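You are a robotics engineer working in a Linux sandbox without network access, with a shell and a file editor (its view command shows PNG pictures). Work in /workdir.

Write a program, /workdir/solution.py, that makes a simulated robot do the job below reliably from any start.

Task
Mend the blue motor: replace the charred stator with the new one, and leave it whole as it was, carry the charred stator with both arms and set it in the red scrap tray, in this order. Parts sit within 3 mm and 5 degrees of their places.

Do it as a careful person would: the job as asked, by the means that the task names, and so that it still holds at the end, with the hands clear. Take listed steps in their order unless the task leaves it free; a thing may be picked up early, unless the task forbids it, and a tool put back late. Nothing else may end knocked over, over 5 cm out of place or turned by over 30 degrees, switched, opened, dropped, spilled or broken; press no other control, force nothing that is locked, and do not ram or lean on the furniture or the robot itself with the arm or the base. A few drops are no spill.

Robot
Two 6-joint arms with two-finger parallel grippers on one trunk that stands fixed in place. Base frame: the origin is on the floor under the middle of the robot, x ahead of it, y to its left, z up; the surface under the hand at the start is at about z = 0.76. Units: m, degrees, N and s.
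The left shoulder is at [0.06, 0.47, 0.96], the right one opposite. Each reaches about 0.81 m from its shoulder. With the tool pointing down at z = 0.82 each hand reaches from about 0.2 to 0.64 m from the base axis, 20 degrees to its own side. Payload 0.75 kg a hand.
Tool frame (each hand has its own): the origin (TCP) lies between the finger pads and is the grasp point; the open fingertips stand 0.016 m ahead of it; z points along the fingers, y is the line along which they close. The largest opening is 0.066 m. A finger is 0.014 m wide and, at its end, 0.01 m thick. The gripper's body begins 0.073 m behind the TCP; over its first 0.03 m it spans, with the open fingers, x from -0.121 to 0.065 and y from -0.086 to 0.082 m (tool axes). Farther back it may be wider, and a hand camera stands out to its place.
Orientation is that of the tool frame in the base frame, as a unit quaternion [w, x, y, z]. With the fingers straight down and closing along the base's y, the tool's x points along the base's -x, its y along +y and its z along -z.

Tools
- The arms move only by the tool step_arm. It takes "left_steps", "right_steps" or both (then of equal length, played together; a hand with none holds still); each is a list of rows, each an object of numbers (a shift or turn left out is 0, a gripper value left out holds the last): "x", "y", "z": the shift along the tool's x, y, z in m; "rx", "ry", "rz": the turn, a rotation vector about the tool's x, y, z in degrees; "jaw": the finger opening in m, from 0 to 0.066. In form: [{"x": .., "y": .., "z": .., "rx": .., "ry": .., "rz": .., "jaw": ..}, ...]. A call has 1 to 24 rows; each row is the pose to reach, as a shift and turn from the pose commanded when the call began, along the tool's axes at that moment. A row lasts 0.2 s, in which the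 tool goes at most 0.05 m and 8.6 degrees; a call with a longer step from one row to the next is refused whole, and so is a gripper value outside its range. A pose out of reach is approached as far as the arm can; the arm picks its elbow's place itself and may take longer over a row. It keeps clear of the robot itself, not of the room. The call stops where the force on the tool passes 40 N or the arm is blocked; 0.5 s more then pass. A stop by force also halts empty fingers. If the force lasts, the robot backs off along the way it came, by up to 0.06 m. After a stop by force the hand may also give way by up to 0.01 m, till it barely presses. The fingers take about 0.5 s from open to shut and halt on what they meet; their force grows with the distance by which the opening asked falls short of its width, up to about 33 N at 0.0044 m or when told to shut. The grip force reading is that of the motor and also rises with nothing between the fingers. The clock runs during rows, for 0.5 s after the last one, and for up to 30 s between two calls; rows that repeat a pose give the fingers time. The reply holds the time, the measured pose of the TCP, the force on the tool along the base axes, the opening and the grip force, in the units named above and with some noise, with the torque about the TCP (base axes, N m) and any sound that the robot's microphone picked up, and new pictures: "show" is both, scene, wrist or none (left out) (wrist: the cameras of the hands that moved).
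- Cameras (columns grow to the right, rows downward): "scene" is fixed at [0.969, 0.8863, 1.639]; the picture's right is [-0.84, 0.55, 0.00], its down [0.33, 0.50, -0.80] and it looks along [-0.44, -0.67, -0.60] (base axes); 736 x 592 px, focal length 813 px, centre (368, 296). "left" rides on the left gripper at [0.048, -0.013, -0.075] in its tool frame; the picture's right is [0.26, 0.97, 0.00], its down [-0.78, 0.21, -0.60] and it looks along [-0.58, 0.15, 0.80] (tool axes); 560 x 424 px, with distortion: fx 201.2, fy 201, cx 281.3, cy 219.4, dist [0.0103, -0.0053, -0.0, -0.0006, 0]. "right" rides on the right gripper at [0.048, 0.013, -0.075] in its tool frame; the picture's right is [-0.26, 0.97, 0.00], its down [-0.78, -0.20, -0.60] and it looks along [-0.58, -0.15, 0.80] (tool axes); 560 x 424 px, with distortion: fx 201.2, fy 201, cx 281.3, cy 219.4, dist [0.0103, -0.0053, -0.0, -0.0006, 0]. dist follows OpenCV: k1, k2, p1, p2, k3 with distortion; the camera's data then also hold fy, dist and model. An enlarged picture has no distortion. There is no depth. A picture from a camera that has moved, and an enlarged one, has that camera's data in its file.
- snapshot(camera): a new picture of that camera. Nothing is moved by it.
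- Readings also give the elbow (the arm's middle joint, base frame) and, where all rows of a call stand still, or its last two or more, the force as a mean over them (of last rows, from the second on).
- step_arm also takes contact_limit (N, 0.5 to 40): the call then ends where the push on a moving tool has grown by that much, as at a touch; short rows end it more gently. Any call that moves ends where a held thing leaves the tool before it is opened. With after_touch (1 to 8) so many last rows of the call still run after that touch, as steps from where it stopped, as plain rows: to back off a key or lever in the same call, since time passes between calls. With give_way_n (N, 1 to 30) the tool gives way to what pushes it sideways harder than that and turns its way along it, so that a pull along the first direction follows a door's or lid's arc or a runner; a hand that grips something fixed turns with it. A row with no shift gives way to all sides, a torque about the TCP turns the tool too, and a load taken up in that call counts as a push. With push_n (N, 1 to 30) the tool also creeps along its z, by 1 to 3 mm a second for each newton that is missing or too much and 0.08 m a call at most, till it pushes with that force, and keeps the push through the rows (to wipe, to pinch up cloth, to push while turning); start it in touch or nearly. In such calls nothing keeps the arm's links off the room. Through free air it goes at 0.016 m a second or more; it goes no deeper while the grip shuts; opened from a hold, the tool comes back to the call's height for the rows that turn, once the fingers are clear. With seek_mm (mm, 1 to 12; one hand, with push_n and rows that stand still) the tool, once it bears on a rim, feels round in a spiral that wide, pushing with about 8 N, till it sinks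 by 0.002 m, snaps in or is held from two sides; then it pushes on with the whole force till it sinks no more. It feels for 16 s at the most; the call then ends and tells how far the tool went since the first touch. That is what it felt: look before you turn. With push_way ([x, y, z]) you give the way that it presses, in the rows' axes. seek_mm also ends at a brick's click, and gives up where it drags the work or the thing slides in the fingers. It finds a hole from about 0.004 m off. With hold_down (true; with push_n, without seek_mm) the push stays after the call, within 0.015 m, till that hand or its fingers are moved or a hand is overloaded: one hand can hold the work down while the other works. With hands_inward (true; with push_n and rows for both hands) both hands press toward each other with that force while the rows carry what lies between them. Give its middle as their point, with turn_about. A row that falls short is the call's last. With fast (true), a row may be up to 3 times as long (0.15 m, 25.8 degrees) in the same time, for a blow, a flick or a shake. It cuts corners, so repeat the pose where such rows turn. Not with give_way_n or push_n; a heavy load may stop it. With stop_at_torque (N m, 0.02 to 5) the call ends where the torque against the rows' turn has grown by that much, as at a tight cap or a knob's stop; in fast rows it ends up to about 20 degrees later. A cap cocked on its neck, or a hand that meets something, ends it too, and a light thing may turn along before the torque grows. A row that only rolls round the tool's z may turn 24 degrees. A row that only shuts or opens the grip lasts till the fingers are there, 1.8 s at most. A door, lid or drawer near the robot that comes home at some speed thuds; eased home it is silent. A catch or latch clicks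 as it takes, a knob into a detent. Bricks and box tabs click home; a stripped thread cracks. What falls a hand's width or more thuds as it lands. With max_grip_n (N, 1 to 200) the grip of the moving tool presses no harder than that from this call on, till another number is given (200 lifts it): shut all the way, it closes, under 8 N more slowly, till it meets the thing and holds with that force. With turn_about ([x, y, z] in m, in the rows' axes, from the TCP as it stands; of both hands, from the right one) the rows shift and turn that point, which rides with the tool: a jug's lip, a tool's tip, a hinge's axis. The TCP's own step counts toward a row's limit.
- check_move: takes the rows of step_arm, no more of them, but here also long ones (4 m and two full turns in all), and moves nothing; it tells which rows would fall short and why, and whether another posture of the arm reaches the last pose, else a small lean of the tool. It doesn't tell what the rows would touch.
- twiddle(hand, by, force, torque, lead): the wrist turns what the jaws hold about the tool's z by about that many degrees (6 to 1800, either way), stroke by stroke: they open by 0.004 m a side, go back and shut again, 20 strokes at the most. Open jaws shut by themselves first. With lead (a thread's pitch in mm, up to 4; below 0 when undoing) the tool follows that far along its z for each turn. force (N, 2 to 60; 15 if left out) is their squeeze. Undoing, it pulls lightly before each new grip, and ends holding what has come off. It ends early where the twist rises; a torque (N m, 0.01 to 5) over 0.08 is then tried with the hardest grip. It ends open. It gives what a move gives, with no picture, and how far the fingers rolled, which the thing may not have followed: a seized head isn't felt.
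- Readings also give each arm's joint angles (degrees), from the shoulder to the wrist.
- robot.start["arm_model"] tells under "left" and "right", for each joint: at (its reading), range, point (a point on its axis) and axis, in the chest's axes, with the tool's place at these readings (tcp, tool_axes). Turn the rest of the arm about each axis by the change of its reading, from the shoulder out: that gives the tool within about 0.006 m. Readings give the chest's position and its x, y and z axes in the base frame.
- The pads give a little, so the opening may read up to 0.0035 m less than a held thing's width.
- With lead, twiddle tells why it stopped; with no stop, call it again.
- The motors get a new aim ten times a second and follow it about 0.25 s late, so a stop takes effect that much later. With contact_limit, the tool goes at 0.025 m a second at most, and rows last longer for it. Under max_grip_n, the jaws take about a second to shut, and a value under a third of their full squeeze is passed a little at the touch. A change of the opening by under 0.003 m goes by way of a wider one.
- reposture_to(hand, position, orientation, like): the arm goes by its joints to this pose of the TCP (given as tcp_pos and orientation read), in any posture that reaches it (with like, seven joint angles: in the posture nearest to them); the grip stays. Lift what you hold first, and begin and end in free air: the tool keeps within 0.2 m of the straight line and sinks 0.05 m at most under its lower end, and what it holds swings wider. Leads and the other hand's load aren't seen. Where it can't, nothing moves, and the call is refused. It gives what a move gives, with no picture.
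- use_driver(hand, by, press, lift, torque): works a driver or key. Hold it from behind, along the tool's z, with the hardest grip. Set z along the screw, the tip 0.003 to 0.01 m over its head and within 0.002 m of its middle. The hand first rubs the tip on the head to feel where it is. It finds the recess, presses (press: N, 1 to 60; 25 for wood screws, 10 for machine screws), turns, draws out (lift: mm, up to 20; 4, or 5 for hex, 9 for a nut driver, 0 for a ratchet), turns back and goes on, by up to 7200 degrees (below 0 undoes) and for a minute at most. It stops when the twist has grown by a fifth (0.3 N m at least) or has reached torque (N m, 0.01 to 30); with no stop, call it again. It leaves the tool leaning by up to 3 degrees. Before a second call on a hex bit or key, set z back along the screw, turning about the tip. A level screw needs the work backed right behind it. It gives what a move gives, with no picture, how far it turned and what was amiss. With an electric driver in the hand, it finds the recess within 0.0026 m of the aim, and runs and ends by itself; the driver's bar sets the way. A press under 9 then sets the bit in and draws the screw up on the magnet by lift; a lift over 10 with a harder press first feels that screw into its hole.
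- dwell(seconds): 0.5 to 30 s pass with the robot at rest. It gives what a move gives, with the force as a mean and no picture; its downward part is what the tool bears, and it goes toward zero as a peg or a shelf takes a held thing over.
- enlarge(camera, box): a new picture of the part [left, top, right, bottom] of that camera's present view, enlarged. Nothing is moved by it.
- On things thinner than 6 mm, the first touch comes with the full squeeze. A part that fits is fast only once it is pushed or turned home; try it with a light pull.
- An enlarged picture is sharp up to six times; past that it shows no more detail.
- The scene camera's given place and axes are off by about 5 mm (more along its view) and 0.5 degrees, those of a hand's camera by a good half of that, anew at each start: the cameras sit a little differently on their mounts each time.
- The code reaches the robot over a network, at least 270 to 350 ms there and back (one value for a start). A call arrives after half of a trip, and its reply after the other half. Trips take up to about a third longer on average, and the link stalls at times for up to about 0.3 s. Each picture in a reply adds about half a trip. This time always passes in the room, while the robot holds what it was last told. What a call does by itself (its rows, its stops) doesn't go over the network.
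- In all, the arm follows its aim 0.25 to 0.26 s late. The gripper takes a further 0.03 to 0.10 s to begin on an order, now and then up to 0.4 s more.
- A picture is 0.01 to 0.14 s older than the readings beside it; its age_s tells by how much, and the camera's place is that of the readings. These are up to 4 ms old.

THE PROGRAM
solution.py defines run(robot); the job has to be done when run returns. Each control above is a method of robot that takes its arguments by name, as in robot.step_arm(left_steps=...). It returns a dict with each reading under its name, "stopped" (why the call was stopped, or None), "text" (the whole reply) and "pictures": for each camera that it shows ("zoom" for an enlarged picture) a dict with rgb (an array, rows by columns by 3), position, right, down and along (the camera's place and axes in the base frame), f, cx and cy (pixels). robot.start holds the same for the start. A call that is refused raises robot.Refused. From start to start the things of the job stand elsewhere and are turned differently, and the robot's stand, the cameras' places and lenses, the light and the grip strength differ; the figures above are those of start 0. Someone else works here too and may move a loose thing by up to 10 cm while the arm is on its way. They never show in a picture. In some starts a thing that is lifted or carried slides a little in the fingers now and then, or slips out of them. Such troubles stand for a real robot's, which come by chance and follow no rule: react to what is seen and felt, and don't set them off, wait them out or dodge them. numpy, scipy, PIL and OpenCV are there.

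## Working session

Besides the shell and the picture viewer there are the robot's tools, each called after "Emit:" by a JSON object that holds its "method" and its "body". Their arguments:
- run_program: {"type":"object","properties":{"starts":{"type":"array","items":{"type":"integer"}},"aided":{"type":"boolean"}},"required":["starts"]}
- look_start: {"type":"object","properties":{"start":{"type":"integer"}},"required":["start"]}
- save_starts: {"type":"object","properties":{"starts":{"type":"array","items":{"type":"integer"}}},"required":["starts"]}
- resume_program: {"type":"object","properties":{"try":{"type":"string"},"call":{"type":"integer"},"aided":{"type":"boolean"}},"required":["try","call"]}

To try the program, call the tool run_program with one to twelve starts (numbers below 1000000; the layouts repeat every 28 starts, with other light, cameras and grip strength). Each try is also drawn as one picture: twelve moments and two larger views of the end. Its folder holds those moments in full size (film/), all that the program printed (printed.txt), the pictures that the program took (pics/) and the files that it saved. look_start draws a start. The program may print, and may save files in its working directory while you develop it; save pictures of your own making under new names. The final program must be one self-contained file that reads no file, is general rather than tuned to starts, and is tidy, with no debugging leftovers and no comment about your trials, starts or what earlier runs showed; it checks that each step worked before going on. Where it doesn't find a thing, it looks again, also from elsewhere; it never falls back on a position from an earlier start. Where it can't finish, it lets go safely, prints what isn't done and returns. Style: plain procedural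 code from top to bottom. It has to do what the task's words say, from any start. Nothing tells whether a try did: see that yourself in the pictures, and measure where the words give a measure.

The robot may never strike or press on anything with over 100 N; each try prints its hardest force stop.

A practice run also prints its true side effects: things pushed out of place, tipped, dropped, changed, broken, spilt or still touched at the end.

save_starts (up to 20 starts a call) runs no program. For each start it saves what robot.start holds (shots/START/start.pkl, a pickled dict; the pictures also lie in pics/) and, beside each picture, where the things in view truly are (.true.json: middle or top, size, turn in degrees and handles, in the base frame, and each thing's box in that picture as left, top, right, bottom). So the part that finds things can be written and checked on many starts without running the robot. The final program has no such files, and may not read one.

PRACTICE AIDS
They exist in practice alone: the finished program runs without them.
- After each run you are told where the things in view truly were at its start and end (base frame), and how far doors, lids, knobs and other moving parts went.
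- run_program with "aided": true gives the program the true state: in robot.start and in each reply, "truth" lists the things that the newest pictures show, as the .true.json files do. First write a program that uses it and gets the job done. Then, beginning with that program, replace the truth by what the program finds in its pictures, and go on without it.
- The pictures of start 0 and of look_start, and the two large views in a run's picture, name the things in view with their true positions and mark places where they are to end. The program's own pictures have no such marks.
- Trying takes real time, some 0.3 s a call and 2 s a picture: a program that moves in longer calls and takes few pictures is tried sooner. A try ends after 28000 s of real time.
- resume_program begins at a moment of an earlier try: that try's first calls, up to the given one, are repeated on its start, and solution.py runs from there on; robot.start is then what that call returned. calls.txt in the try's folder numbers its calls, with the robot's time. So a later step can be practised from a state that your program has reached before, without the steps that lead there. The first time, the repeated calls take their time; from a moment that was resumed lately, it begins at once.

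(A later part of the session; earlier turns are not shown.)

```bash
cd /workdir; grep -E "DROP|RESULT|Trouble|NOT REC|FOUND" runs/048_start28/log.txt | head -80; wc -l dev/p*.py; cat dev/e21.py
```

```text
DROP 0.04 0 {'name': 'blue fan top cover', 'centre': [0.459, -0.217, 0.853], 'size': [0.196, 0.196, 0.044], 'yaw': -96.0, 'tilt': 55, 'foot_top_z': [0.741, 0.966]} bott [ 0.435 -0.157  0.76 ] y-85 t0 | new  [ 0.436  -0.161   0.7655] y-85 t4
   FOUND cover [ 0.4585 -0.1989  0.8428] y4.7 t54.5 T top  [ 0.459 -0.217  0.831] y-96 t55
   FOUND cover [ 0.4859 -0.3834  0.76  ] y32.2 t0.1 T top  [ 0.494 -0.383  0.76 ] y-87 t0
RESULT True 1 top  [ 0.494 -0.383  0.76 ] y-87 t0 | bott [ 0.435 -0.157  0.76 ] y-85 t0 | new  [ 0.435  -0.157   0.7645] y-85 t0
   FOUND housing [ 0.429  -0.1568  0.76  ] y-86.0 t0.1 T bott [ 0.435 -0.157  0.76 ] y-85 t0
   FOUND cover [ 0.4859 -0.3835  0.76  ] y32.7 t0.1 T top  [ 0.494 -0.383  0.76 ] y-87 t0
   FOUND gripped cover [ 0.489  -0.3833  0.76  ] y31.7 t0.2 T top  [ 0.497 -0.383  0.76 ] y-87 t0
DROP 0.115 0 {'name': 'blue fan top cover', 'centre': [0.476, -0.266, 0.81], 'size': [0.196, 0.196, 0.044], 'yaw': -88.0, 'tilt': 17, 'foot_top_z': [0.752, 0.867]} bott [ 0.435 -0.157  0.76 ] y-85 t0 | new  [ 0.435  -0.156   0.7645] y-85 t0
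   FOUND cover [ 0.4746 -0.2627  0.7927] y0.1 t16.8 T top  [ 0.476 -0.266  0.788] y-88 t17
   FOUND cover [ 0.4855 -0.3819  0.76  ] y32.1 t0.1 T top  [ 0.494 -0.382  0.76 ] y-87 t0
RESULT True 1 top  [ 0.494 -0.382  0.76 ] y-87 t0 | bott [ 0.435 -0.157  0.76 ] y-85 t0 | new  [ 0.435  -0.156   0.7645] y-85 t0
   FOUND housing [ 0.429  -0.1567  0.76  ] y-86.0 t0.1 T bott [ 0.435 -0.157  0.76 ] y-85 t0
   FOUND cover [ 0.4855 -0.3819  0.76  ] y32.1 t0.1 T top  [ 0.494 -0.382  0.76 ] y-87 t0
   FOUND gripped cover [ 0.4903 -0.379   0.76  ] y32.6 t0.2 T top  [ 0.499 -0.379  0.76 ] y-87 t0
DROP 0.02 0 {'name': 'blue fan top cover', 'centre': [0.46, -0.216, 0.854], 'size': [0.196, 0.196, 0.044], 'yaw': -103.0, 'tilt': 54, 'foot_top_z': [0.737, 0.971]} bott [ 0.435 -0.157  0.76 ] y-85 t0 | new  [ 0.437  -0.161   0.7655] y-85 t3
   FOUND cover [ 0.4557 -0.2016  0.8423] y-2.5 t53.3 T top  [ 0.46  -0.216  0.832] y-103 t54
   FOUND cover [ 0.4855 -0.3837  0.76  ] y27.0 t0.1 T top  [ 0.494 -0.383  0.76 ] y-93 t0
RESULT True 1 top  [ 0.494 -0.383  0.76 ] y-93 t0 | bott [ 0.435 -0.157  0.76 ] y-85 t0 | new  [ 0.435  -0.157   0.7645] y-84 t0
   FOUND housing [ 0.4291 -0.1571  0.76  ] y-85.5 t0.1 T bott [ 0.435 -0.157  0.76 ] y-85 t0
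   FOUND cover [ 0.4855 -0.3837  0.76  ] y26.5 t0.1 T top  [ 0.494 -0.383  0.76 ] y-93 t0
   FOUND gripped cover [ 0.4912 -0.3836  0.76  ] y26.5 t0.2 T top  [ 0.5   -0.383  0.76 ] y-94 t0
DROP 0.009 0 {'name': 'blue fan top cover', 'centre': [0.438, -0.16, 0.892], 'size': [0.196, 0.196, 0.044], 'yaw': -95.0, 'tilt': 18, 'foot_top_z': [0.827, 0.956]} bott [ 0.435 -0.157  0.76 ] y-85 t0 | new  [ 0.435  -0.157   0.7645] y-84 t0
   FOUND cover [ 0.437  -0.1571  0.8725] y-1.6 t17.2 T top  [ 0.438 -0.16   0.87 ] y-95 t18
   FOUND cover [ 0.4907 -0.3836  0.76  ] y25.4 t0.1 T top  [ 0.499 -0.383  0.76 ] y-95 t0
RESULT True 1 top  [ 0.499 -0.383  0.76 ] y-95 t0 | bott [ 0.435 -0.157  0.76 ] y-85 t0 | new  [ 0.435  -0.157   0.7645] y-84 t0
   FOUND housing [ 0.4291 -0.1571  0.76  ] y-85.5 t0.1 T bott [ 0.435 -0.157  0.76 ] y-85 t0
   FOUND cover [ 0.4907 -0.3836  0.76  ] y25.4 t0.1 T top  [ 0.499 -0.383  0.76 ] y-95 t0
   FOUND gripped cover [ 0.4965 -0.3829  0.76  ] y24.9 t0.2 T top  [ 0.505 -0.383  0.76 ] y-95 t0
DROP 0.08 0 {'name': 'blue fan top cover', 'centre': [0.467, -0.229, 0.851], 'size': [0.196, 0.196, 0.044], 'yaw': -104.0, 'tilt': 53, 'foot_top_z': [0.731, 0.971]} bott [ 0.435 -0.157  0.76 ] y-85 t0 | new  [ 0.435  -0.157   0.7645] y-84 t0
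   FOUND cover [ 0.4601 -0.2161  0.8401] y10.3 t51.9 T top  [ 0.467 -0.229  0.829] y-104 t53
   FOUND cover [ 0.485  -0.3831  0.76  ] y26.8 t0.1 T top  [ 0.493 -0.383  0.76 ] y-93 t0
RESULT True 1 top  [ 0.493 -0.383  0.76 ] y-93 t0 | bott [ 0.435 -0.157  0.76 ] y-85 t0 | new  [ 0.435  -0.157   0.7645] y-84 t0
   FOUND housing [ 0.4291 -0.1571  0.76  ] y-85.5 t0.1 T bott [ 0.435 -0.157  0.76 ] y-85 t0
   FOUND cover [ 0.485  -0.3831  0.76  ] y26.8 t0.1 T top  [ 0.493 -0.383  0.76 ] y-93 t0
   FOUND gripped cover [ 0.4903 -0.3813  0.76  ] y26.8 t0.2 T top  [ 0.499 -0.381  0.76 ] y-94 t0
DROP 0.16 0 {'name': 'blue fan top cover', 'centre': [0.488, -0.317, 0.806], 'size': [0.196, 0.196, 0.044], 'yaw': -93.0, 'tilt': 14, 'foot_top_z': [0.754, 0.857]} bott [ 0.435 -0.157  0.76 ] y-85 t0 | new  [ 0.435  -0.157   0.7645] y-84 t0
   FOUND cover [ 0.4864 -0.3142  0.7869] y0.9 t13.8 T top  [ 0.488 -0.317  0.784] y-93 t14
   FOUND cover [ 0.4851 -0.3808  0.76  ] y28.4 t0.1 T top  [ 0.493 -0.381  0.76 ] y-92 t0
RESULT True 1 top  [ 0.493 -0.381  0.76 ] y-92 t0 | bott [ 0.435 -0.157  0.76 ] y-85 t0 | new  [ 0.435  -0.157   0.7645] y-84 t0
   FOUND housing [ 0.4291 -0.1571  0.76  ] y-85.5 t0.1 T bott [ 0.435 -0.157  0.76 ] y-85 t0
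   FOUND cover [ 0.4851 -0.3808  0.76  ] y28.4 t0.1 T top  [ 0.493 -0.381  0.76 ] y-92 t0
   FOUND gripped cover [ 0.4907 -0.3774  0.76  ] y27.4 t0.2 T top  [ 0.499 -0.377  0.76 ] y-93 t0
DROP 0.03 180 {'name': 'blue fan top cover', 'centre': [0.423, -0.093, 0.853], 'size': [0.196, 0.196, 0.044], 'yaw': -102.0, 'tilt': 55, 'foot_top_z': [0.743, 0.963]} bott [ 0.435 -0.157  0.76 ] y-85 t0 | new  [ 0.435  -0.152   0.7655] y-85 t4
   FOUND cover [ 0.4446 -0.1068  0.8338] y5.5 t52.8 T top  [ 0.423 -0.093  0.831] y-102 t55
Trouble: it found no way there; nothing moved
   FOUND cover [ 0.4568 -0.1127  0.84  ] y6.3 t54.1 T top  [ 0.423 -0.093  0.831] y-102 t55
Trouble: it found no way there; nothing moved
   FOUND cover [ 0.4566 -0.1133  0.8391] y6.4 t54.1 T top  [ 0.423 -0.093  0.831] y-102 t55
Trouble: it found no way there; nothing moved
   FOUND cover [ 0.4569 -0.1129  0.8402] y6.4 t54.2 T top  [ 0.423 -0.093  0.831] y-102 t55
Trouble: it found no way there; nothing moved
   FOUND cover [ 0.4386 -0.1283  0.8537] y13.1 t56.6 T top  [ 0.423 -0.093  0.831] y-102 t55
Trouble: it found no way there; nothing moved
   FOUND cover [ 0.4563 -0.1135  0.8399] y6.4 t54.1 T top  [ 0.423 -0.093  0.831] y-102 t55
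Trouble: it found no way there; nothing moved
   FOUND cover [ 0.4565 -0.1128  0.8403] y5.8 t54.9 T top  [ 0.423 -0.093  0.831] y-102 t55
Trouble: it found no way there; nothing moved
   FOUND cover [ 0.4565 -0.1131  0.84  ] y6.3 t54.0 T top  [ 0.423 -0.093  0.831] y-102 t55
Trouble: it found no way there; nothing moved
RESULT False 7 top  [ 0.423 -0.093  0.831] y-102 t55 | bott [ 0.435 -0.157  0.76 ] y-85 t0 | new  [ 0.435  -0.152   0.7655] y-85 t4
   FOUND housing [ 0.4469 -0.1695  0.76  ] y-87.7 t0.0 T bott [ 0.435 -0.157  0.76 ] y-85 t0
   FOUND cover [ 0.4398 -0.1215  0.8374] y-1.4 t56.6 T top  [ 0.423 -0.093  0.831] y-102 t55
NOT RECOVERED
   FOUND cover [ 0.4395 -0.1232  0.8408] y4.1 t55.1 T top  [ 0.423 -0.093  0.831] y-102 t55
Trouble: it found no way there; nothing moved
   FOUND cover [ 0.4396 -0.1217  0.8377] y4.2 t56.8 T top  [ 0.423 -0.093  0.831] y-102 t55
Trouble: it found no way there; nothing moved
   FOUND cover [ 0.4394 -0.1217  0.8379] y-1.3 t56.7 T top  [ 0.423 -0.093  0.831] y-102 t55
Trouble: it found no way there; nothing moved
   FOUND cover [ 0.4392 -0.1215  0.8376] y-1.4 t56.5 T top  [ 0.423 -0.093  0.831] y-102 t55
Trouble: it found no way there; nothing moved
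   FOUND cover [ 0.4396 -0.1217  0.8379] y-1.4 t56.6 T top  [ 0.423 -0.093  0.831] y-102 t55
Trouble: it found no way there; nothing moved
   FOUND cover [ 0.4395 -0.1228  0.8408] y4.1 t55.2 T top  [ 0.423 -0.093  0.831] y-102 t55
Trouble: it found no way there; nothing moved
   FOUND cover [ 0.4394 -0.1216  0.8372] y-1.3 t56.8 T top  [ 0.423 -0.093  0.831] y-102 t55
Trouble: it found no way there; nothing moved
   FOUND cover [ 0.4398 -0.122   0.8388] y-1.5 t55.6 T top  [ 0.423 -0.093  0.831] y-102 t55
Trouble: it found no way there; nothing moved
   12 dev/p0_head.py
  423 dev/p1_vision.py
   24 dev/p2_camera.py
  192 dev/p3_motion.py
  184 dev/p4_look.py
  296 dev/p5_hands.py
  446 dev/p6_job.py
 1577 total
def run(robot):
    robot=resume(robot);load=world['load'];h=places['housing'][0]
    for dist,way in DROPS:
        d=about_z(way)@unit(flat(spot('cover')-h))
        if not load:
            stand_by(robot);cover=find_cover(robot,'new stator')
            if not cover or not lies_firm(cover): print('NOT RECOVERED');break
            load=take_cover(robot,'cover',10);hoist(robot,load,ON_MOTOR+0.13)
            carry(robot,load,at_height(h+d*dist,ON_MOTOR+0.13),0.006,0.3,0.01)
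        glide(robot,load,flat(h+d*dist-carried(load)),0.006)
        jaws(robot,['right'],0.06);world['load']=load=None
        note(robot.dwell(seconds=2));stand_by(robot);scene_view(robot)
        print('DROP',dist,way,TRUTH[TOP],tline(BOT,NEW))
        def rescue(robot):
            cover=find_cover(robot,'new stator')
            if not cover or lies_firm(cover): return True
            rescue_cover(robot)
        print('RESULT',see_through(robot,rescue),world['round'],tline(TOP,BOT,NEW))
        if 'housing' not in places: break
        h=find(robot,'housing',BENCH)[0]
    see_through(robot,close_motor)
    mark('end')
```

```bash
cd /workdir; cat dev/p0_head.py dev/p1_vision.py
```

```text
"""Mend the blue fan motor and take the charred stator to the scrap tray with both arms."""
import re

import cv2
import numpy as np
from scipy.ndimage import gaussian_filter1d, minimum_filter1d
from scipy.spatial.transform import Rotation

UP = np.array([0.0, 0.0, 1.0])
BENCH = 0.76
IN_MOTOR, ON_REST, IN_TRAY = 0.765, 0.781, 0.764    # the heights of a stator's foot
ON_MOTOR, ON_SHAFT = 0.796, 0.872                   # of the cover's: at home, and caught on the shaft's tip


# ---------------------------------------------------------------- geometry
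# A pose is a pair (point, rotation matrix). A part's origin is the middle of its foot.

def unit(v):
    return v / (np.linalg.norm(v, axis=-1, keepdims=True) + 1e-12)


def spin(vector):
    return Rotation.from_rotvec(vector).as_matrix()


def about_z(degrees):
    return spin(UP * np.radians(degrees))


def swing(a, b):
    """The smallest rotation that takes the direction a to the direction b."""
    axis = np.cross(a, b)
    return spin(unit(axis) * np.arctan2(np.linalg.norm(axis), a @ b))


def compose(a, b):
    return a[0] + a[1] @ b[0], a[1] @ b[1]


def inverse(a):
    return -a[1].T @ a[0], a[1].T


def angle_between(a, b):
    return np.degrees(np.arccos(np.clip(unit(a) @ unit(b), -1, 1)))


def wrap(degrees, period=360):
    return (degrees + period / 2) % period - period / 2


def heading(v):
    return np.degrees(np.arctan2(v[1], v[0]))


def flat(v):
    return np.array([v[0], v[1], 0.0])


def project(cam, points):
    d = points - cam["position"]
    depth = np.maximum(d @ cam["along"], 1e-3)
    x, y = d @ cam["right"] / depth, d @ cam["down"] / depth
    if "dist" in cam:
        k1, k2, p1, p2, _ = cam["dist"]
        r2 = np.minimum(x * x + y * y, 4.0)
        gain = 1 + k1 * r2 + k2 * r2 * r2
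        x, y = (x * gain + 2 * p1 * x * y + p2 * (r2 + 2 * x * x),
                y * gain + p1 * (r2 + 2 * y * y) + 2 * p2 * x * y)
    return np.stack([cam["cx"] + cam["f"] * x, cam["cy"] + cam.get("fy", cam["f"]) * y], -1)


def sample(image, uv):
    """Bilinear values of an image at pixel places of any shape; zero outside it."""
    points = uv.reshape(-1, 2).astype(np.float32)
    count = len(points)
    padded = np.zeros((-(-max(count, 1) // 1024) * 1024, 2), np.float32)
    padded[:count] = points
    values = cv2.remap(image, padded.reshape(-1, 1024, 2), None, cv2.INTER_LINEAR)
    return values.reshape((-1,) + image.shape[2:])[:count].reshape(uv.shape[:-1] + image.shape[2:])


# ---------------------------------------------------------------- the parts' shapes
# circles: (radius, height, weight); walls: (radius, bottom, top, weight);
# solid: cones (bottom, top, lower radius, upper radius) that hide what lies behind;
# paint: rings (radius, height, colour, weight) that show that colour (or, weighted below zero, don't).

COVER = dict(
    circles=[(0.098, 0.0058, 1), (0.0846, 0.0137, 0.7), (0.0859, 0.0072, 0.5), (0.0496, 0.0275, 1),
             (0.0216, 0.0429, 2), (0.0218, 0.0328, 1), (0.0097, 0.044, 3)],
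    walls=[(0.022, 0.033, 0.043, 1)],
    solid=[(0, 0.0058, 0.098, 0.098), (0.0058, 0.0137, 0.0859, 0.0846), (0.0137, 0.0275, 0.0846, 0.0496),
           (0.0275, 0.0328, 0.0496, 0.0218), (0.0328, 0.0435, 0.0218, 0.0216)],
    paint=[(0.092, 0.006, "blue", 1), (0.075, 0.017, "blue", 1), (0.058, 0.024, "blue", 1),
           (0.036, 0.030, "blue", 1), (0.112, 0.005, "blue", -1)])
SHAFT_IN_COVER = dict(circles=[(0.0073, 0.112, 2), (0.0038, 0.1135, 1)], walls=[(0.0075, 0.046, 0.111, 1.5)],
                      solid=[(0.044, 0.112, 0.0075, 0.0075)], paint=[])
MOTOR = {key: COVER[key] + SHAFT_IN_COVER[key] for key in COVER}
HOUSING = dict(
    circles=[(0.098, 0.0355, 1), (0.082, 0.0363, 0.7), (0.081, 0.0446, 1), (0.0703, 0.0458, 1)],
    walls=[],
    solid=[(0, 0.022, 0.03, 0.086), (0.022, 0.032, 0.086, 0.086), (0.032, 0.036, 0.098, 0.098),
           (0.036, 0.045, 0.082, 0.081)],
    paint=[(0.075, 0.045, "pink", 3), (0.090, 0.036, "pink", -1), (0.062, 0.045, "pink", -1)])
STATOR = dict(
    circles=[(0.0669, 0.0377, 1), (0.0669, 0.0199, 0.7), (0.0496, 0.0436, 0.4), (0.0174, 0.0689, 1.5),
             (0.0149, 0.0695, 1), (0.0174, 0.0592, 1), (0.0073, 0.1436, 2), (0.0038, 0.145, 1.5)],
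    walls=[(0.0075, 0.072, 0.142, 2), (0.0175, 0.06, 0.068, 1), (0.0669, 0.021, 0.037, 1)],
    solid=[(0, 0.02, 0.0175, 0.0175), (0.02, 0.0377, 0.0669, 0.0669), (0.0377, 0.042, 0.064, 0.061),
           (0.059, 0.069, 0.0174, 0.0174), (0.042, 0.1436, 0.0075, 0.0075)],
    paint=[(0.057, 0.042, "copper", 1), (0.041, 0.041, "copper", 2), (0.026, 0.038, "copper", -1),
           (0.08, 0.037, "copper", -1)])
SEATED = dict(  # a stator in the housing
    circles=STATOR["circles"] + [(radius, height - 0.005, weight) for radius, height, weight in HOUSING["circles"]],
    walls=STATOR["walls"], paint=STATOR["paint"] + [(0.075, 0.04, "pink", 2)],
    solid=STATOR["solid"] + [(bottom - 0.005, top - 0.005, *radii) for bottom, top, *radii in HOUSING["solid"]])


def square(half_x, half_y, height, weight, corner=0.0):
    """The four sides of a level rectangle, as lines that stop short of its corners."""
    return [line for side in (-1, 1) for line in (
        ((side * half_x, corner - half_y, height), (side * half_x, half_y - corner, height), weight),
        ((corner - half_x, side * half_y, height), (half_x - corner, side * half_y, height), weight))]


def frame(half_x, half_y, height):
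    """Points along the sides of a level rectangle."""
    return np.concatenate([np.linspace(a, b, 9)[:-1] for a, b, _ in square(half_x, half_y, height, 0, 0.01)])


TRAY = dict(
    circles=[], walls=[], solid=[], paint=[], blocks=[(0.1, 0.095, 0, 0.035)],
    lines=square(0.1, 0.095, 0.035, 1, 0.015) + square(0.0985, 0.0935, 0.002, 1, 0.015),
    patches=[(frame(0.096, 0.091, 0.034), "red", 1), (frame(0.101, 0.096, 0.008), "red", 1),
             (frame(0.05, 0.05, 0.035), "red", 0.5), (frame(0.105, 0.1, 0), "red", -1),
             (frame(0.105, 0.1, 0.037), "red", -1)])
REST = dict(
    circles=[(0.0165, 0.03, 2)], walls=[], solid=[], paint=[], blocks=[(0.05, 0.05, 0, 0.03)],
    lines=square(0.05, 0.05, 0.03, 1) + square(0.05, 0.05, 0.001, 0.5),
    patches=[(frame(0.043, 0.043, 0.03), "wood", 1), (frame(0.028, 0.028, 0.03), "wood", 0.5),
             (frame(0.056, 0.056, 0), "wood", -1), (frame(0.056, 0.056, 0.032), "wood", -1)])


def circle(radius, height, count):
    a = np.linspace(0, 2 * np.pi, count, endpoint=False)
    return (np.stack([radius * np.cos(a), radius * np.sin(a), np.full(count, height)], 1),
            np.stack([-np.sin(a), np.cos(a), np.zeros(count)], 1))


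def hidden_by(shape, pose, points, eye):
    """Which of the points a part hides from the eye."""
    points, eye = (points - pose[0]) @ pose[1], (eye - pose[0]) @ pose[1]
    way = eye - points
    length = np.linalg.norm(way, axis=1, keepdims=True)
    steps = np.minimum(np.arange(0.002, 0.24, 0.002)[None], length)
    ray = points[:, None] + steps[..., None] * (way / length)[:, None]
    r, z = np.hypot(ray[..., 0], ray[..., 1]), ray[..., 2]
    inside = np.zeros(r.shape, bool)
    for z0, z1, r0, r1 in shape["solid"]:
        inside |= (z > z0) & (z < z1 - 0.0007) & (r < r0 + (r1 - r0) * (z - z0) / (z1 - z0) - 0.0007)
    for half_x, half_y, z0, z1 in shape.get("blocks", []):
        inside |= ((abs(ray[..., 0]) < half_x - 0.001) & (abs(ray[..., 1]) < half_y - 0.001)
                   & (z > z0) & (z < z1 - 0.001))
    return inside.any(1)


def visible(view, shape, pose, local, others):
    """Which of a part's points a view shows. The others are shapes, each with its offset and its turn."""
    world = pose[0] + local @ pose[1].T
    eye = view["position"]
    seen = (sample(view["clear"], project(view, world)) > 0.99) & ((world - eye) @ view["along"] > 0.015)
    for other, (offset, turn) in [(shape, (0, pose[1]))] + list(others):
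        seen &= ~hidden_by(other, (pose[0] + offset, turn), world, eye)
    return seen


def outline(view, shape, pose, others=()):
    """Points, tangents and weights of the part's edges that this view shows."""
    eye = (view["position"] - pose[0]) @ pose[1]
    pieces = []
    for radius, height, weight in shape["circles"]:
        pieces.append(circle(radius, height, int(14 + radius * 750)) + (weight,))
    lines = list(shape.get("lines", []))
    for radius, z0, z1, weight in shape["walls"]:
        distance = np.hypot(eye[0], eye[1])
        if distance > radius * 1.5:
            for side in (-1, 1):
                a = np.arctan2(eye[1], eye[0]) + side * np.arccos(radius / distance)
                x, y = radius * np.cos(a), radius * np.sin(a)
                lines.append(((x, y, z0), (x, y, z1), weight))
    for a, b, weight in lines:
        a, b = np.array(a), np.array(b)
        count = int(3 + np.linalg.norm(b - a) / shape.get("pitch", 0.005))
        pieces.append((np.linspace(a, b, count), np.tile(unit(b - a), (count, 1)), weight))
    points, tangents = (np.concatenate([piece[k] for piece in pieces]) for k in (0, 1))
    weights = np.concatenate([np.full(len(piece[0]), float(piece[2])) for piece in pieces])
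    seen = visible(view, shape, pose, points, others)
    return points[seen], tangents[seen], weights[seen]


def paint_points(view, shape, pose, others=()):
    """Points of the part that this view shows, with each one's colour index and weight."""
    rings = [(circle(radius, height, 36)[0], colour, weight) for radius, height, colour, weight in shape["paint"]]
    rings += shape.get("patches", [(np.zeros((0, 3)), "red", 0)])
    points = np.concatenate([ring[0] for ring in rings])
    colours = np.concatenate([np.full(len(ring[0]), ring[1]) for ring in rings])
    weights = np.concatenate([np.full(len(ring[0]), float(ring[2])) for ring in rings])
    seen = visible(view, shape, pose, points + UP * 0.002, others)
    if "blocks" in shape:
        world = placed(pose, points)
        seen &= (weights > 0) | ~hidden_by(shape, pose, world, 2 * world - view["position"])
    return points[seen], colours[seen], weights[seen]


# ---------------------------------------------------------------- pictures
# Colours: (hue in degrees, hue spread, least and greatest saturation).

COLOURS = dict(blue=(213, 16, 0.25, 1.0), pink=(352, 20, 0.11, 0.58), copper=(20, 12, 0.42, 1.0),
               red=(4, 12, 0.33, 1.0), wood=(33, 9, 0.42, 1.0), lead=(356, 11, 0.45, 1.0))


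def prepare(picture):
    """A picture with the maps that the fitting needs."""
    view = dict(picture)
    rgb = picture["rgb"].astype(np.float32) / 255
    view["tone"] = cv2.GaussianBlur(np.sqrt(rgb + 0.01), (0, 0), 0.7)
    dx, dy = cv2.Sobel(view["tone"], -1, 1, 0) / 8, cv2.Sobel(view["tone"], -1, 0, 1) / 8
    xx, yy, xy = (dx * dx).sum(2), (dy * dy).sum(2), (dx * dy).sum(2)
    strength = cv2.GaussianBlur(xx + yy, (0, 0), 1.5) + 0.012 ** 2
    view["edges"] = np.dstack([xx - yy, 2 * xy]) / strength[..., None]
    smooth = cv2.GaussianBlur(rgb, (0, 0), 1.0)
    hue, saturation, value = cv2.split(cv2.cvtColor(smooth, cv2.COLOR_RGB2HSV))
    for colour, (middle, spread, low, high) in COLOURS.items():
        view[colour] = (np.clip(2 - abs(wrap(hue - middle)) / spread * 1.3, 0, 1)
                        * np.clip((saturation - low) / 0.1 + 0.5, 0, 1)
                        * np.clip((high - saturation) / 0.1 + 0.5 + (high == 1), 0, 1)
                        * np.clip(value / 0.1 - 0.5, 0, 1))
    view["clear"] = np.zeros(rgb.shape[:2], np.float32)
    view["clear"][2:-2, 2:-2] = 1
    return view


def blurred(view, name, blur):
    if (name, blur) not in view:
        view[name, blur] = cv2.GaussianBlur(view[name], (0, 0), blur)
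    return view[name, blur]


def nudge(pose, steps):
    """Poses shifted by steps[..., :3] and turned by steps[..., 3:] about the part's middle."""
    turn = spin(steps[..., 3:]) @ pose[1]
    return pose[0] + (pose[1][:, 2] - turn[..., 2]) * 0.04 + steps[..., :3], turn


def placed(poses, local):
    return poses[0][..., None, :] + local @ np.swapaxes(poses[1], -1, -2)


def pixel_slopes(view, pose, steps, points):
    """Where points of a nudged part lie in the picture, and how they move with each further step."""
    uv = project(view, placed(nudge(pose, steps + np.eye(7, 6, -1) * 1e-5), points))
    return uv[0], (uv[1:] - uv[0]) / 1e-5


def edge_normals(view, pose, points, tangents):
    along = project(view, placed(pose, points + tangents * 1e-4)) - project(view, placed(pose, points))
    return unit(along)[:, ::-1] * [1, -1]


def doubt(view, pose, shift, rise, lean, aim, turn=0):
    """Covariance of a part's pose: its own shift, rise (m), lean and turn, and the camera's aim (degrees)."""
    arm = np.cross(pose[0] + UP * 0.04 - view["position"], np.eye(3))
    camera = np.vstack([arm, np.eye(3)]) * np.radians(aim)
    own = np.r_[shift, shift, rise, np.radians([lean, lean, turn])] + 1e-5
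    return camera @ camera.T + np.diag(own ** 2)


def search(view, shape, pose, cover, others, random):
    """The nudge of a guessed pose that suits the picture best, by an annealed random search."""
    prior, parents, reach, rounds = np.linalg.inv(cover), np.zeros((1, 6)), None, 0
    while reach is None or reach > 0.8:
        if rounds % 3 == 0:
            centre = parents[0]
            points, tangents, weights = outline(view, shape, nudge(pose, centre), others)
            spots, colours, tints = paint_points(view, shape, nudge(pose, centre), others)
            if len(points) < 12:
                break
            uv, slopes = pixel_slopes(view, pose, centre, np.vstack([points, spots]))
            n, count = edge_normals(view, nudge(pose, centre), points, tangents), len(points)
            facing = np.stack([n[:, 0] ** 2 - n[:, 1] ** 2, 2 * n[:, 0] * n[:, 1]], 1) * weights[:, None]
            across = (slopes[:, :count] * n).sum(-1)
            metric = across * weights @ across.T / weights.sum()
            reach = reach or 2 * np.sqrt(np.trace(metric @ cover)) + 1
        spread = np.linalg.cholesky(np.linalg.inv(prior * (1 + 0.3 * rounds) + metric / reach ** 2))
        size = 1500 if rounds < 3 else 500
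        steps = parents[random.integers(len(parents), size=size)] + random.standard_normal((size, 6)) @ spread.T
        steps[:len(parents)] = parents
        moved = (uv.ravel() + (steps - centre) @ slopes.reshape(6, -1)).reshape(size, -1, 2)
        blur = int(np.clip(2 ** np.round(np.log2(reach * 0.35)), 1, 8))
        score = (sample(blurred(view, "edges", blur), moved[:, :count]).reshape(size, -1) @ facing.ravel()
                 * blur ** 0.7 / max(weights.sum(), 30))
        for colour in set(colours):
            pick = np.flatnonzero(colours == colour)
            score += (sample(blurred(view, colour, blur), moved[:, count + pick]) @ tints[pick]
                      / max(tints[tints > 0].sum(), 20))
        score -= 0.004 * (steps @ prior * steps).sum(1)
        parents = steps[np.argsort(-score)[:16]]
        reach, rounds = reach * 0.72, rounds + 1
    return parents[0]


def edge_offsets(view, uv, normals, reach):
    """How far along its normal each point's edge lies, in pixels, and how clear it is."""
    t = np.arange(-reach - 1.0, reach + 1.01, 0.5)
    line = uv[:, None] + t[None, :, None] * normals[:, None]
    side = normals[:, None, ::-1] * [1, -1]
    tone = sum(sample(view["tone"], line + k * side) for k in (-1.5, 0, 1.5)) / 3
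    slope = np.linalg.norm(tone[:, 2:] - tone[:, :-2], axis=-1)
    before, at, after = slope[:, :-2], slope[:, 1:-1], slope[:, 2:]
    t = t[2:-2]
    merit = np.where((at >= before) & (at > after), np.sqrt(at) * np.exp(-(t / reach) ** 2), 0)
    rows, k = np.arange(len(uv)), merit.argmax(1)
    before, at, after = before[rows, k], at[rows, k], after[rows, k]
    offset = t[k] + 0.25 * np.clip((after - before) / (2 * at - before - after + 1e-9), -1, 1)
    return offset, np.where(merit[rows, k] > 0, np.clip(at / 0.02 - 0.3, 0, 1), 0)


def polish(view, shape, guess, cover, others, total):
    """Draws a nudged pose onto the picture's edges; tells it and its merit: how well edges and paint bear it out."""
    pose, prior, share = nudge(guess, total), np.linalg.inv(cover), 0.0
    scale = np.clip(view["f"] / np.linalg.norm(pose[0] + UP * 0.04 - view["position"]) / 1800, 1, 2)
    points, tangents, weights = outline(view, shape, pose, others)
    if len(points) < 12:
        return pose, 0.0
    for reach in (3, 3, 2, 2):
        uv, slopes = pixel_slopes(view, guess, total, points)
        normals = edge_normals(view, pose, points, tangents)
        offset, clear = edge_offsets(view, uv, normals, np.round(reach * scale))
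        across, step = (slopes * normals).sum(-1), np.zeros(6)
        for _ in range(4):
            miss = (offset - step @ across) / scale
            w = weights * clear / (1 + (miss / (0.3 * reach)) ** 2) / (3 * scale) ** 2
            step = np.linalg.solve(across * w @ across.T + prior, across * w @ offset - prior @ total)
        total = total + step
        pose = nudge(guess, total)
        share = (weights * clear) @ (abs(miss) < 1.0) / max(weights.sum(), 40)
    spots, colours, tints = paint_points(view, shape, pose, others)
    uv = project(view, placed(pose, spots))
    paint = sum(sample(view[colour], uv[colours == colour]) @ tints[colours == colour] for colour in set(colours))
    return pose, share + 0.4 * min(paint / max(tints[tints > 0].sum(), 20), share)


def fit(view, shape, guess, cover, others=()):
    """A part's pose in a picture and its merit; the best of three searches where the first is doubtful."""
    fits, random = [], np.random.default_rng(0)
    while not fits or len(fits) < 3 and 0.35 < max(merit for _, merit in fits) < 1:
        fits.append(polish(view, shape, guess, cover, others, search(view, shape, guess, cover, others, random)))
    show(view, [(shape, max(fits, key=lambda found: found[1])[0])], shape_name(shape), *[m for _, m in fits])  #D
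    return max(fits, key=lambda found: found[1])


def round_about(view, image, pose, radius, height):
    """An image's values on a ring of a part, for every half degree."""
    return sample(image, project(view, placed(pose, circle(radius, height, 720)[0])))


def ring_blur(values, degrees):
    return gaussian_filter1d(values, 2 * degrees, mode="wrap")


def turn_by_holes(view, shape, pose, others=()):
    """How far a cover or the housing is turned from a pose, by the three holes in its flange, and how clearly."""
    height, tone, dark = 0.036 if shape is HOUSING else 0.005, np.log(view["tone"].mean(-1)), []
    for radius in (0.09, 0.091, 0.092):
        on, outside = (ring_blur(round_about(view, tone, pose, r, height), 0.5) for r in (radius, radius + 0.004))
        dark.append(np.minimum.reduce([np.roll(on, 6), np.roll(on, -6), outside + 0.05]) - on)
    seen = visible(view, shape, pose, circle(0.091, height + 0.001, 720)[0], others)
    score = ring_blur((np.clip(np.max(dark, 0), 0, None) * seen).reshape(3, -1).sum(0), 0.5)
    rival = np.roll(score, -score.argmax())[12:-12].max()
    return wrap(score.argmax() / 2 - 90, 120), score.max() / (rival + 0.01)


def turn_by_leads(view, pose, others=()):
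    """How far a stator is turned from a pose, by its fourteen coils and its two red leads, and how clearly."""
    copper = round_about(view, view["copper"], pose, 0.058, 0.043)
    seen = visible(view, STATOR, pose, circle(0.058, 0.044, 720)[0], others)
    wave = (copper - copper.mean()) * seen @ np.exp(14j * np.radians(np.arange(720) / 2))
    turns, score = (np.angle(-wave, deg=True) + 360 * np.arange(14)) / 14, np.zeros(14)
    for radius, height, spread in ((0.03, 0.046, 16), (0.035, 0.047, 15), (0.04, 0.047, 14.5), (0.044, 0.046, 14)):
        seen = minimum_filter1d(visible(view, STATOR, pose, circle(radius, height, 720)[0], others), 21, mode="wrap")
        red = np.clip(ring_blur(round_about(view, view["lead"], pose, radius, height), 3) * 4, 0, 1)
        for side in (-1, 1):
            score += (red - 0.5 * seen)[np.round(2 * (turns + side * spread)).astype(int) % 720]
    return wrap(turns[score.argmax()]), np.diff(np.sort(score))[-1]


def likely_places(view, shape, height):
    """The places on the bench where a part's colours show best, the best first."""
    feet = np.stack(np.meshgrid(np.arange(0.32, 0.74, 0.006), np.arange(-0.6, 0.5, 0.006), height), -1).reshape(-1, 3)
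    whole = dict(view, clear=np.ones_like(view["clear"]))
    middle = view["position"] + view["along"] * (height - view["position"][2]) / view["along"][2]
    spots, colours, tints = paint_points(whole, shape, (middle, about_z(90)))
    uv = project(view, feet[:, None] + spots @ about_z(90).T)
    score = sum(sample(view[colour], uv[:, colours == colour]) @ tints[colours == colour] for colour in set(colours))
    places = []
    while len(places) < 3 and score.max() > 0.12 * tints[tints > 0].sum():
        places.append(feet[score.argmax()])
        score[np.linalg.norm(feet - places[-1], axis=1) < 0.08] = 0
    return places


def likely_falls(view, foot):
    """The poses of a cover fallen on an open motor at a place that suit a picture's colours best."""
    def blueness(pose):
        spots, _, tints = paint_points(view, COVER, pose)
        return sample(view["blue"], project(view, placed(pose, spots))) @ tints

    falls = [(0, 0.075, 5), (0, 0.111, 17), (0, 0.115, 45), (0.053, 0.079, 54), (0.09, 0.05, 33), (0.125, 0.028, 17),
             (0.17, 0.02, 12)]      # how far out and up it lies, and how much it leans
    poses = [(foot + about_z(way) @ [out, 0, up], spin(about_z(way)[:, 1] * np.radians(lean)))
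             for out, up, lean in falls for way in range(0, 360, 20)]
    return sorted(poses, key=blueness)[-6:]


def bench_edge(view):
    """The x of the bench's near edge: the line across the picture with dark floor on one side of it."""
    x, y = np.meshgrid(np.arange(0.28, 0.56, 0.002), np.arange(-0.5, 0.35, 0.01), indexing="ij")
    best = (0, None)
    for slope in np.arange(-0.04, 0.041, 0.005):
        uv = project(view, np.stack([x + slope * y, y, np.full(x.shape, BENCH)], -1))
        tone, seen = sample(view["tone"], uv).min(-1), sample(view["clear"], uv) > 0.99
        step = (np.clip(tone[4:] - tone[:-4], 0, 0.3) * seen[4:] * seen[:-4]).sum(1)
        step = np.convolve(step, [1, 2, 1], "same")
        best = max(best, (step.max(), x[step.argmax() + 2, 0]))
    return best[1]
```

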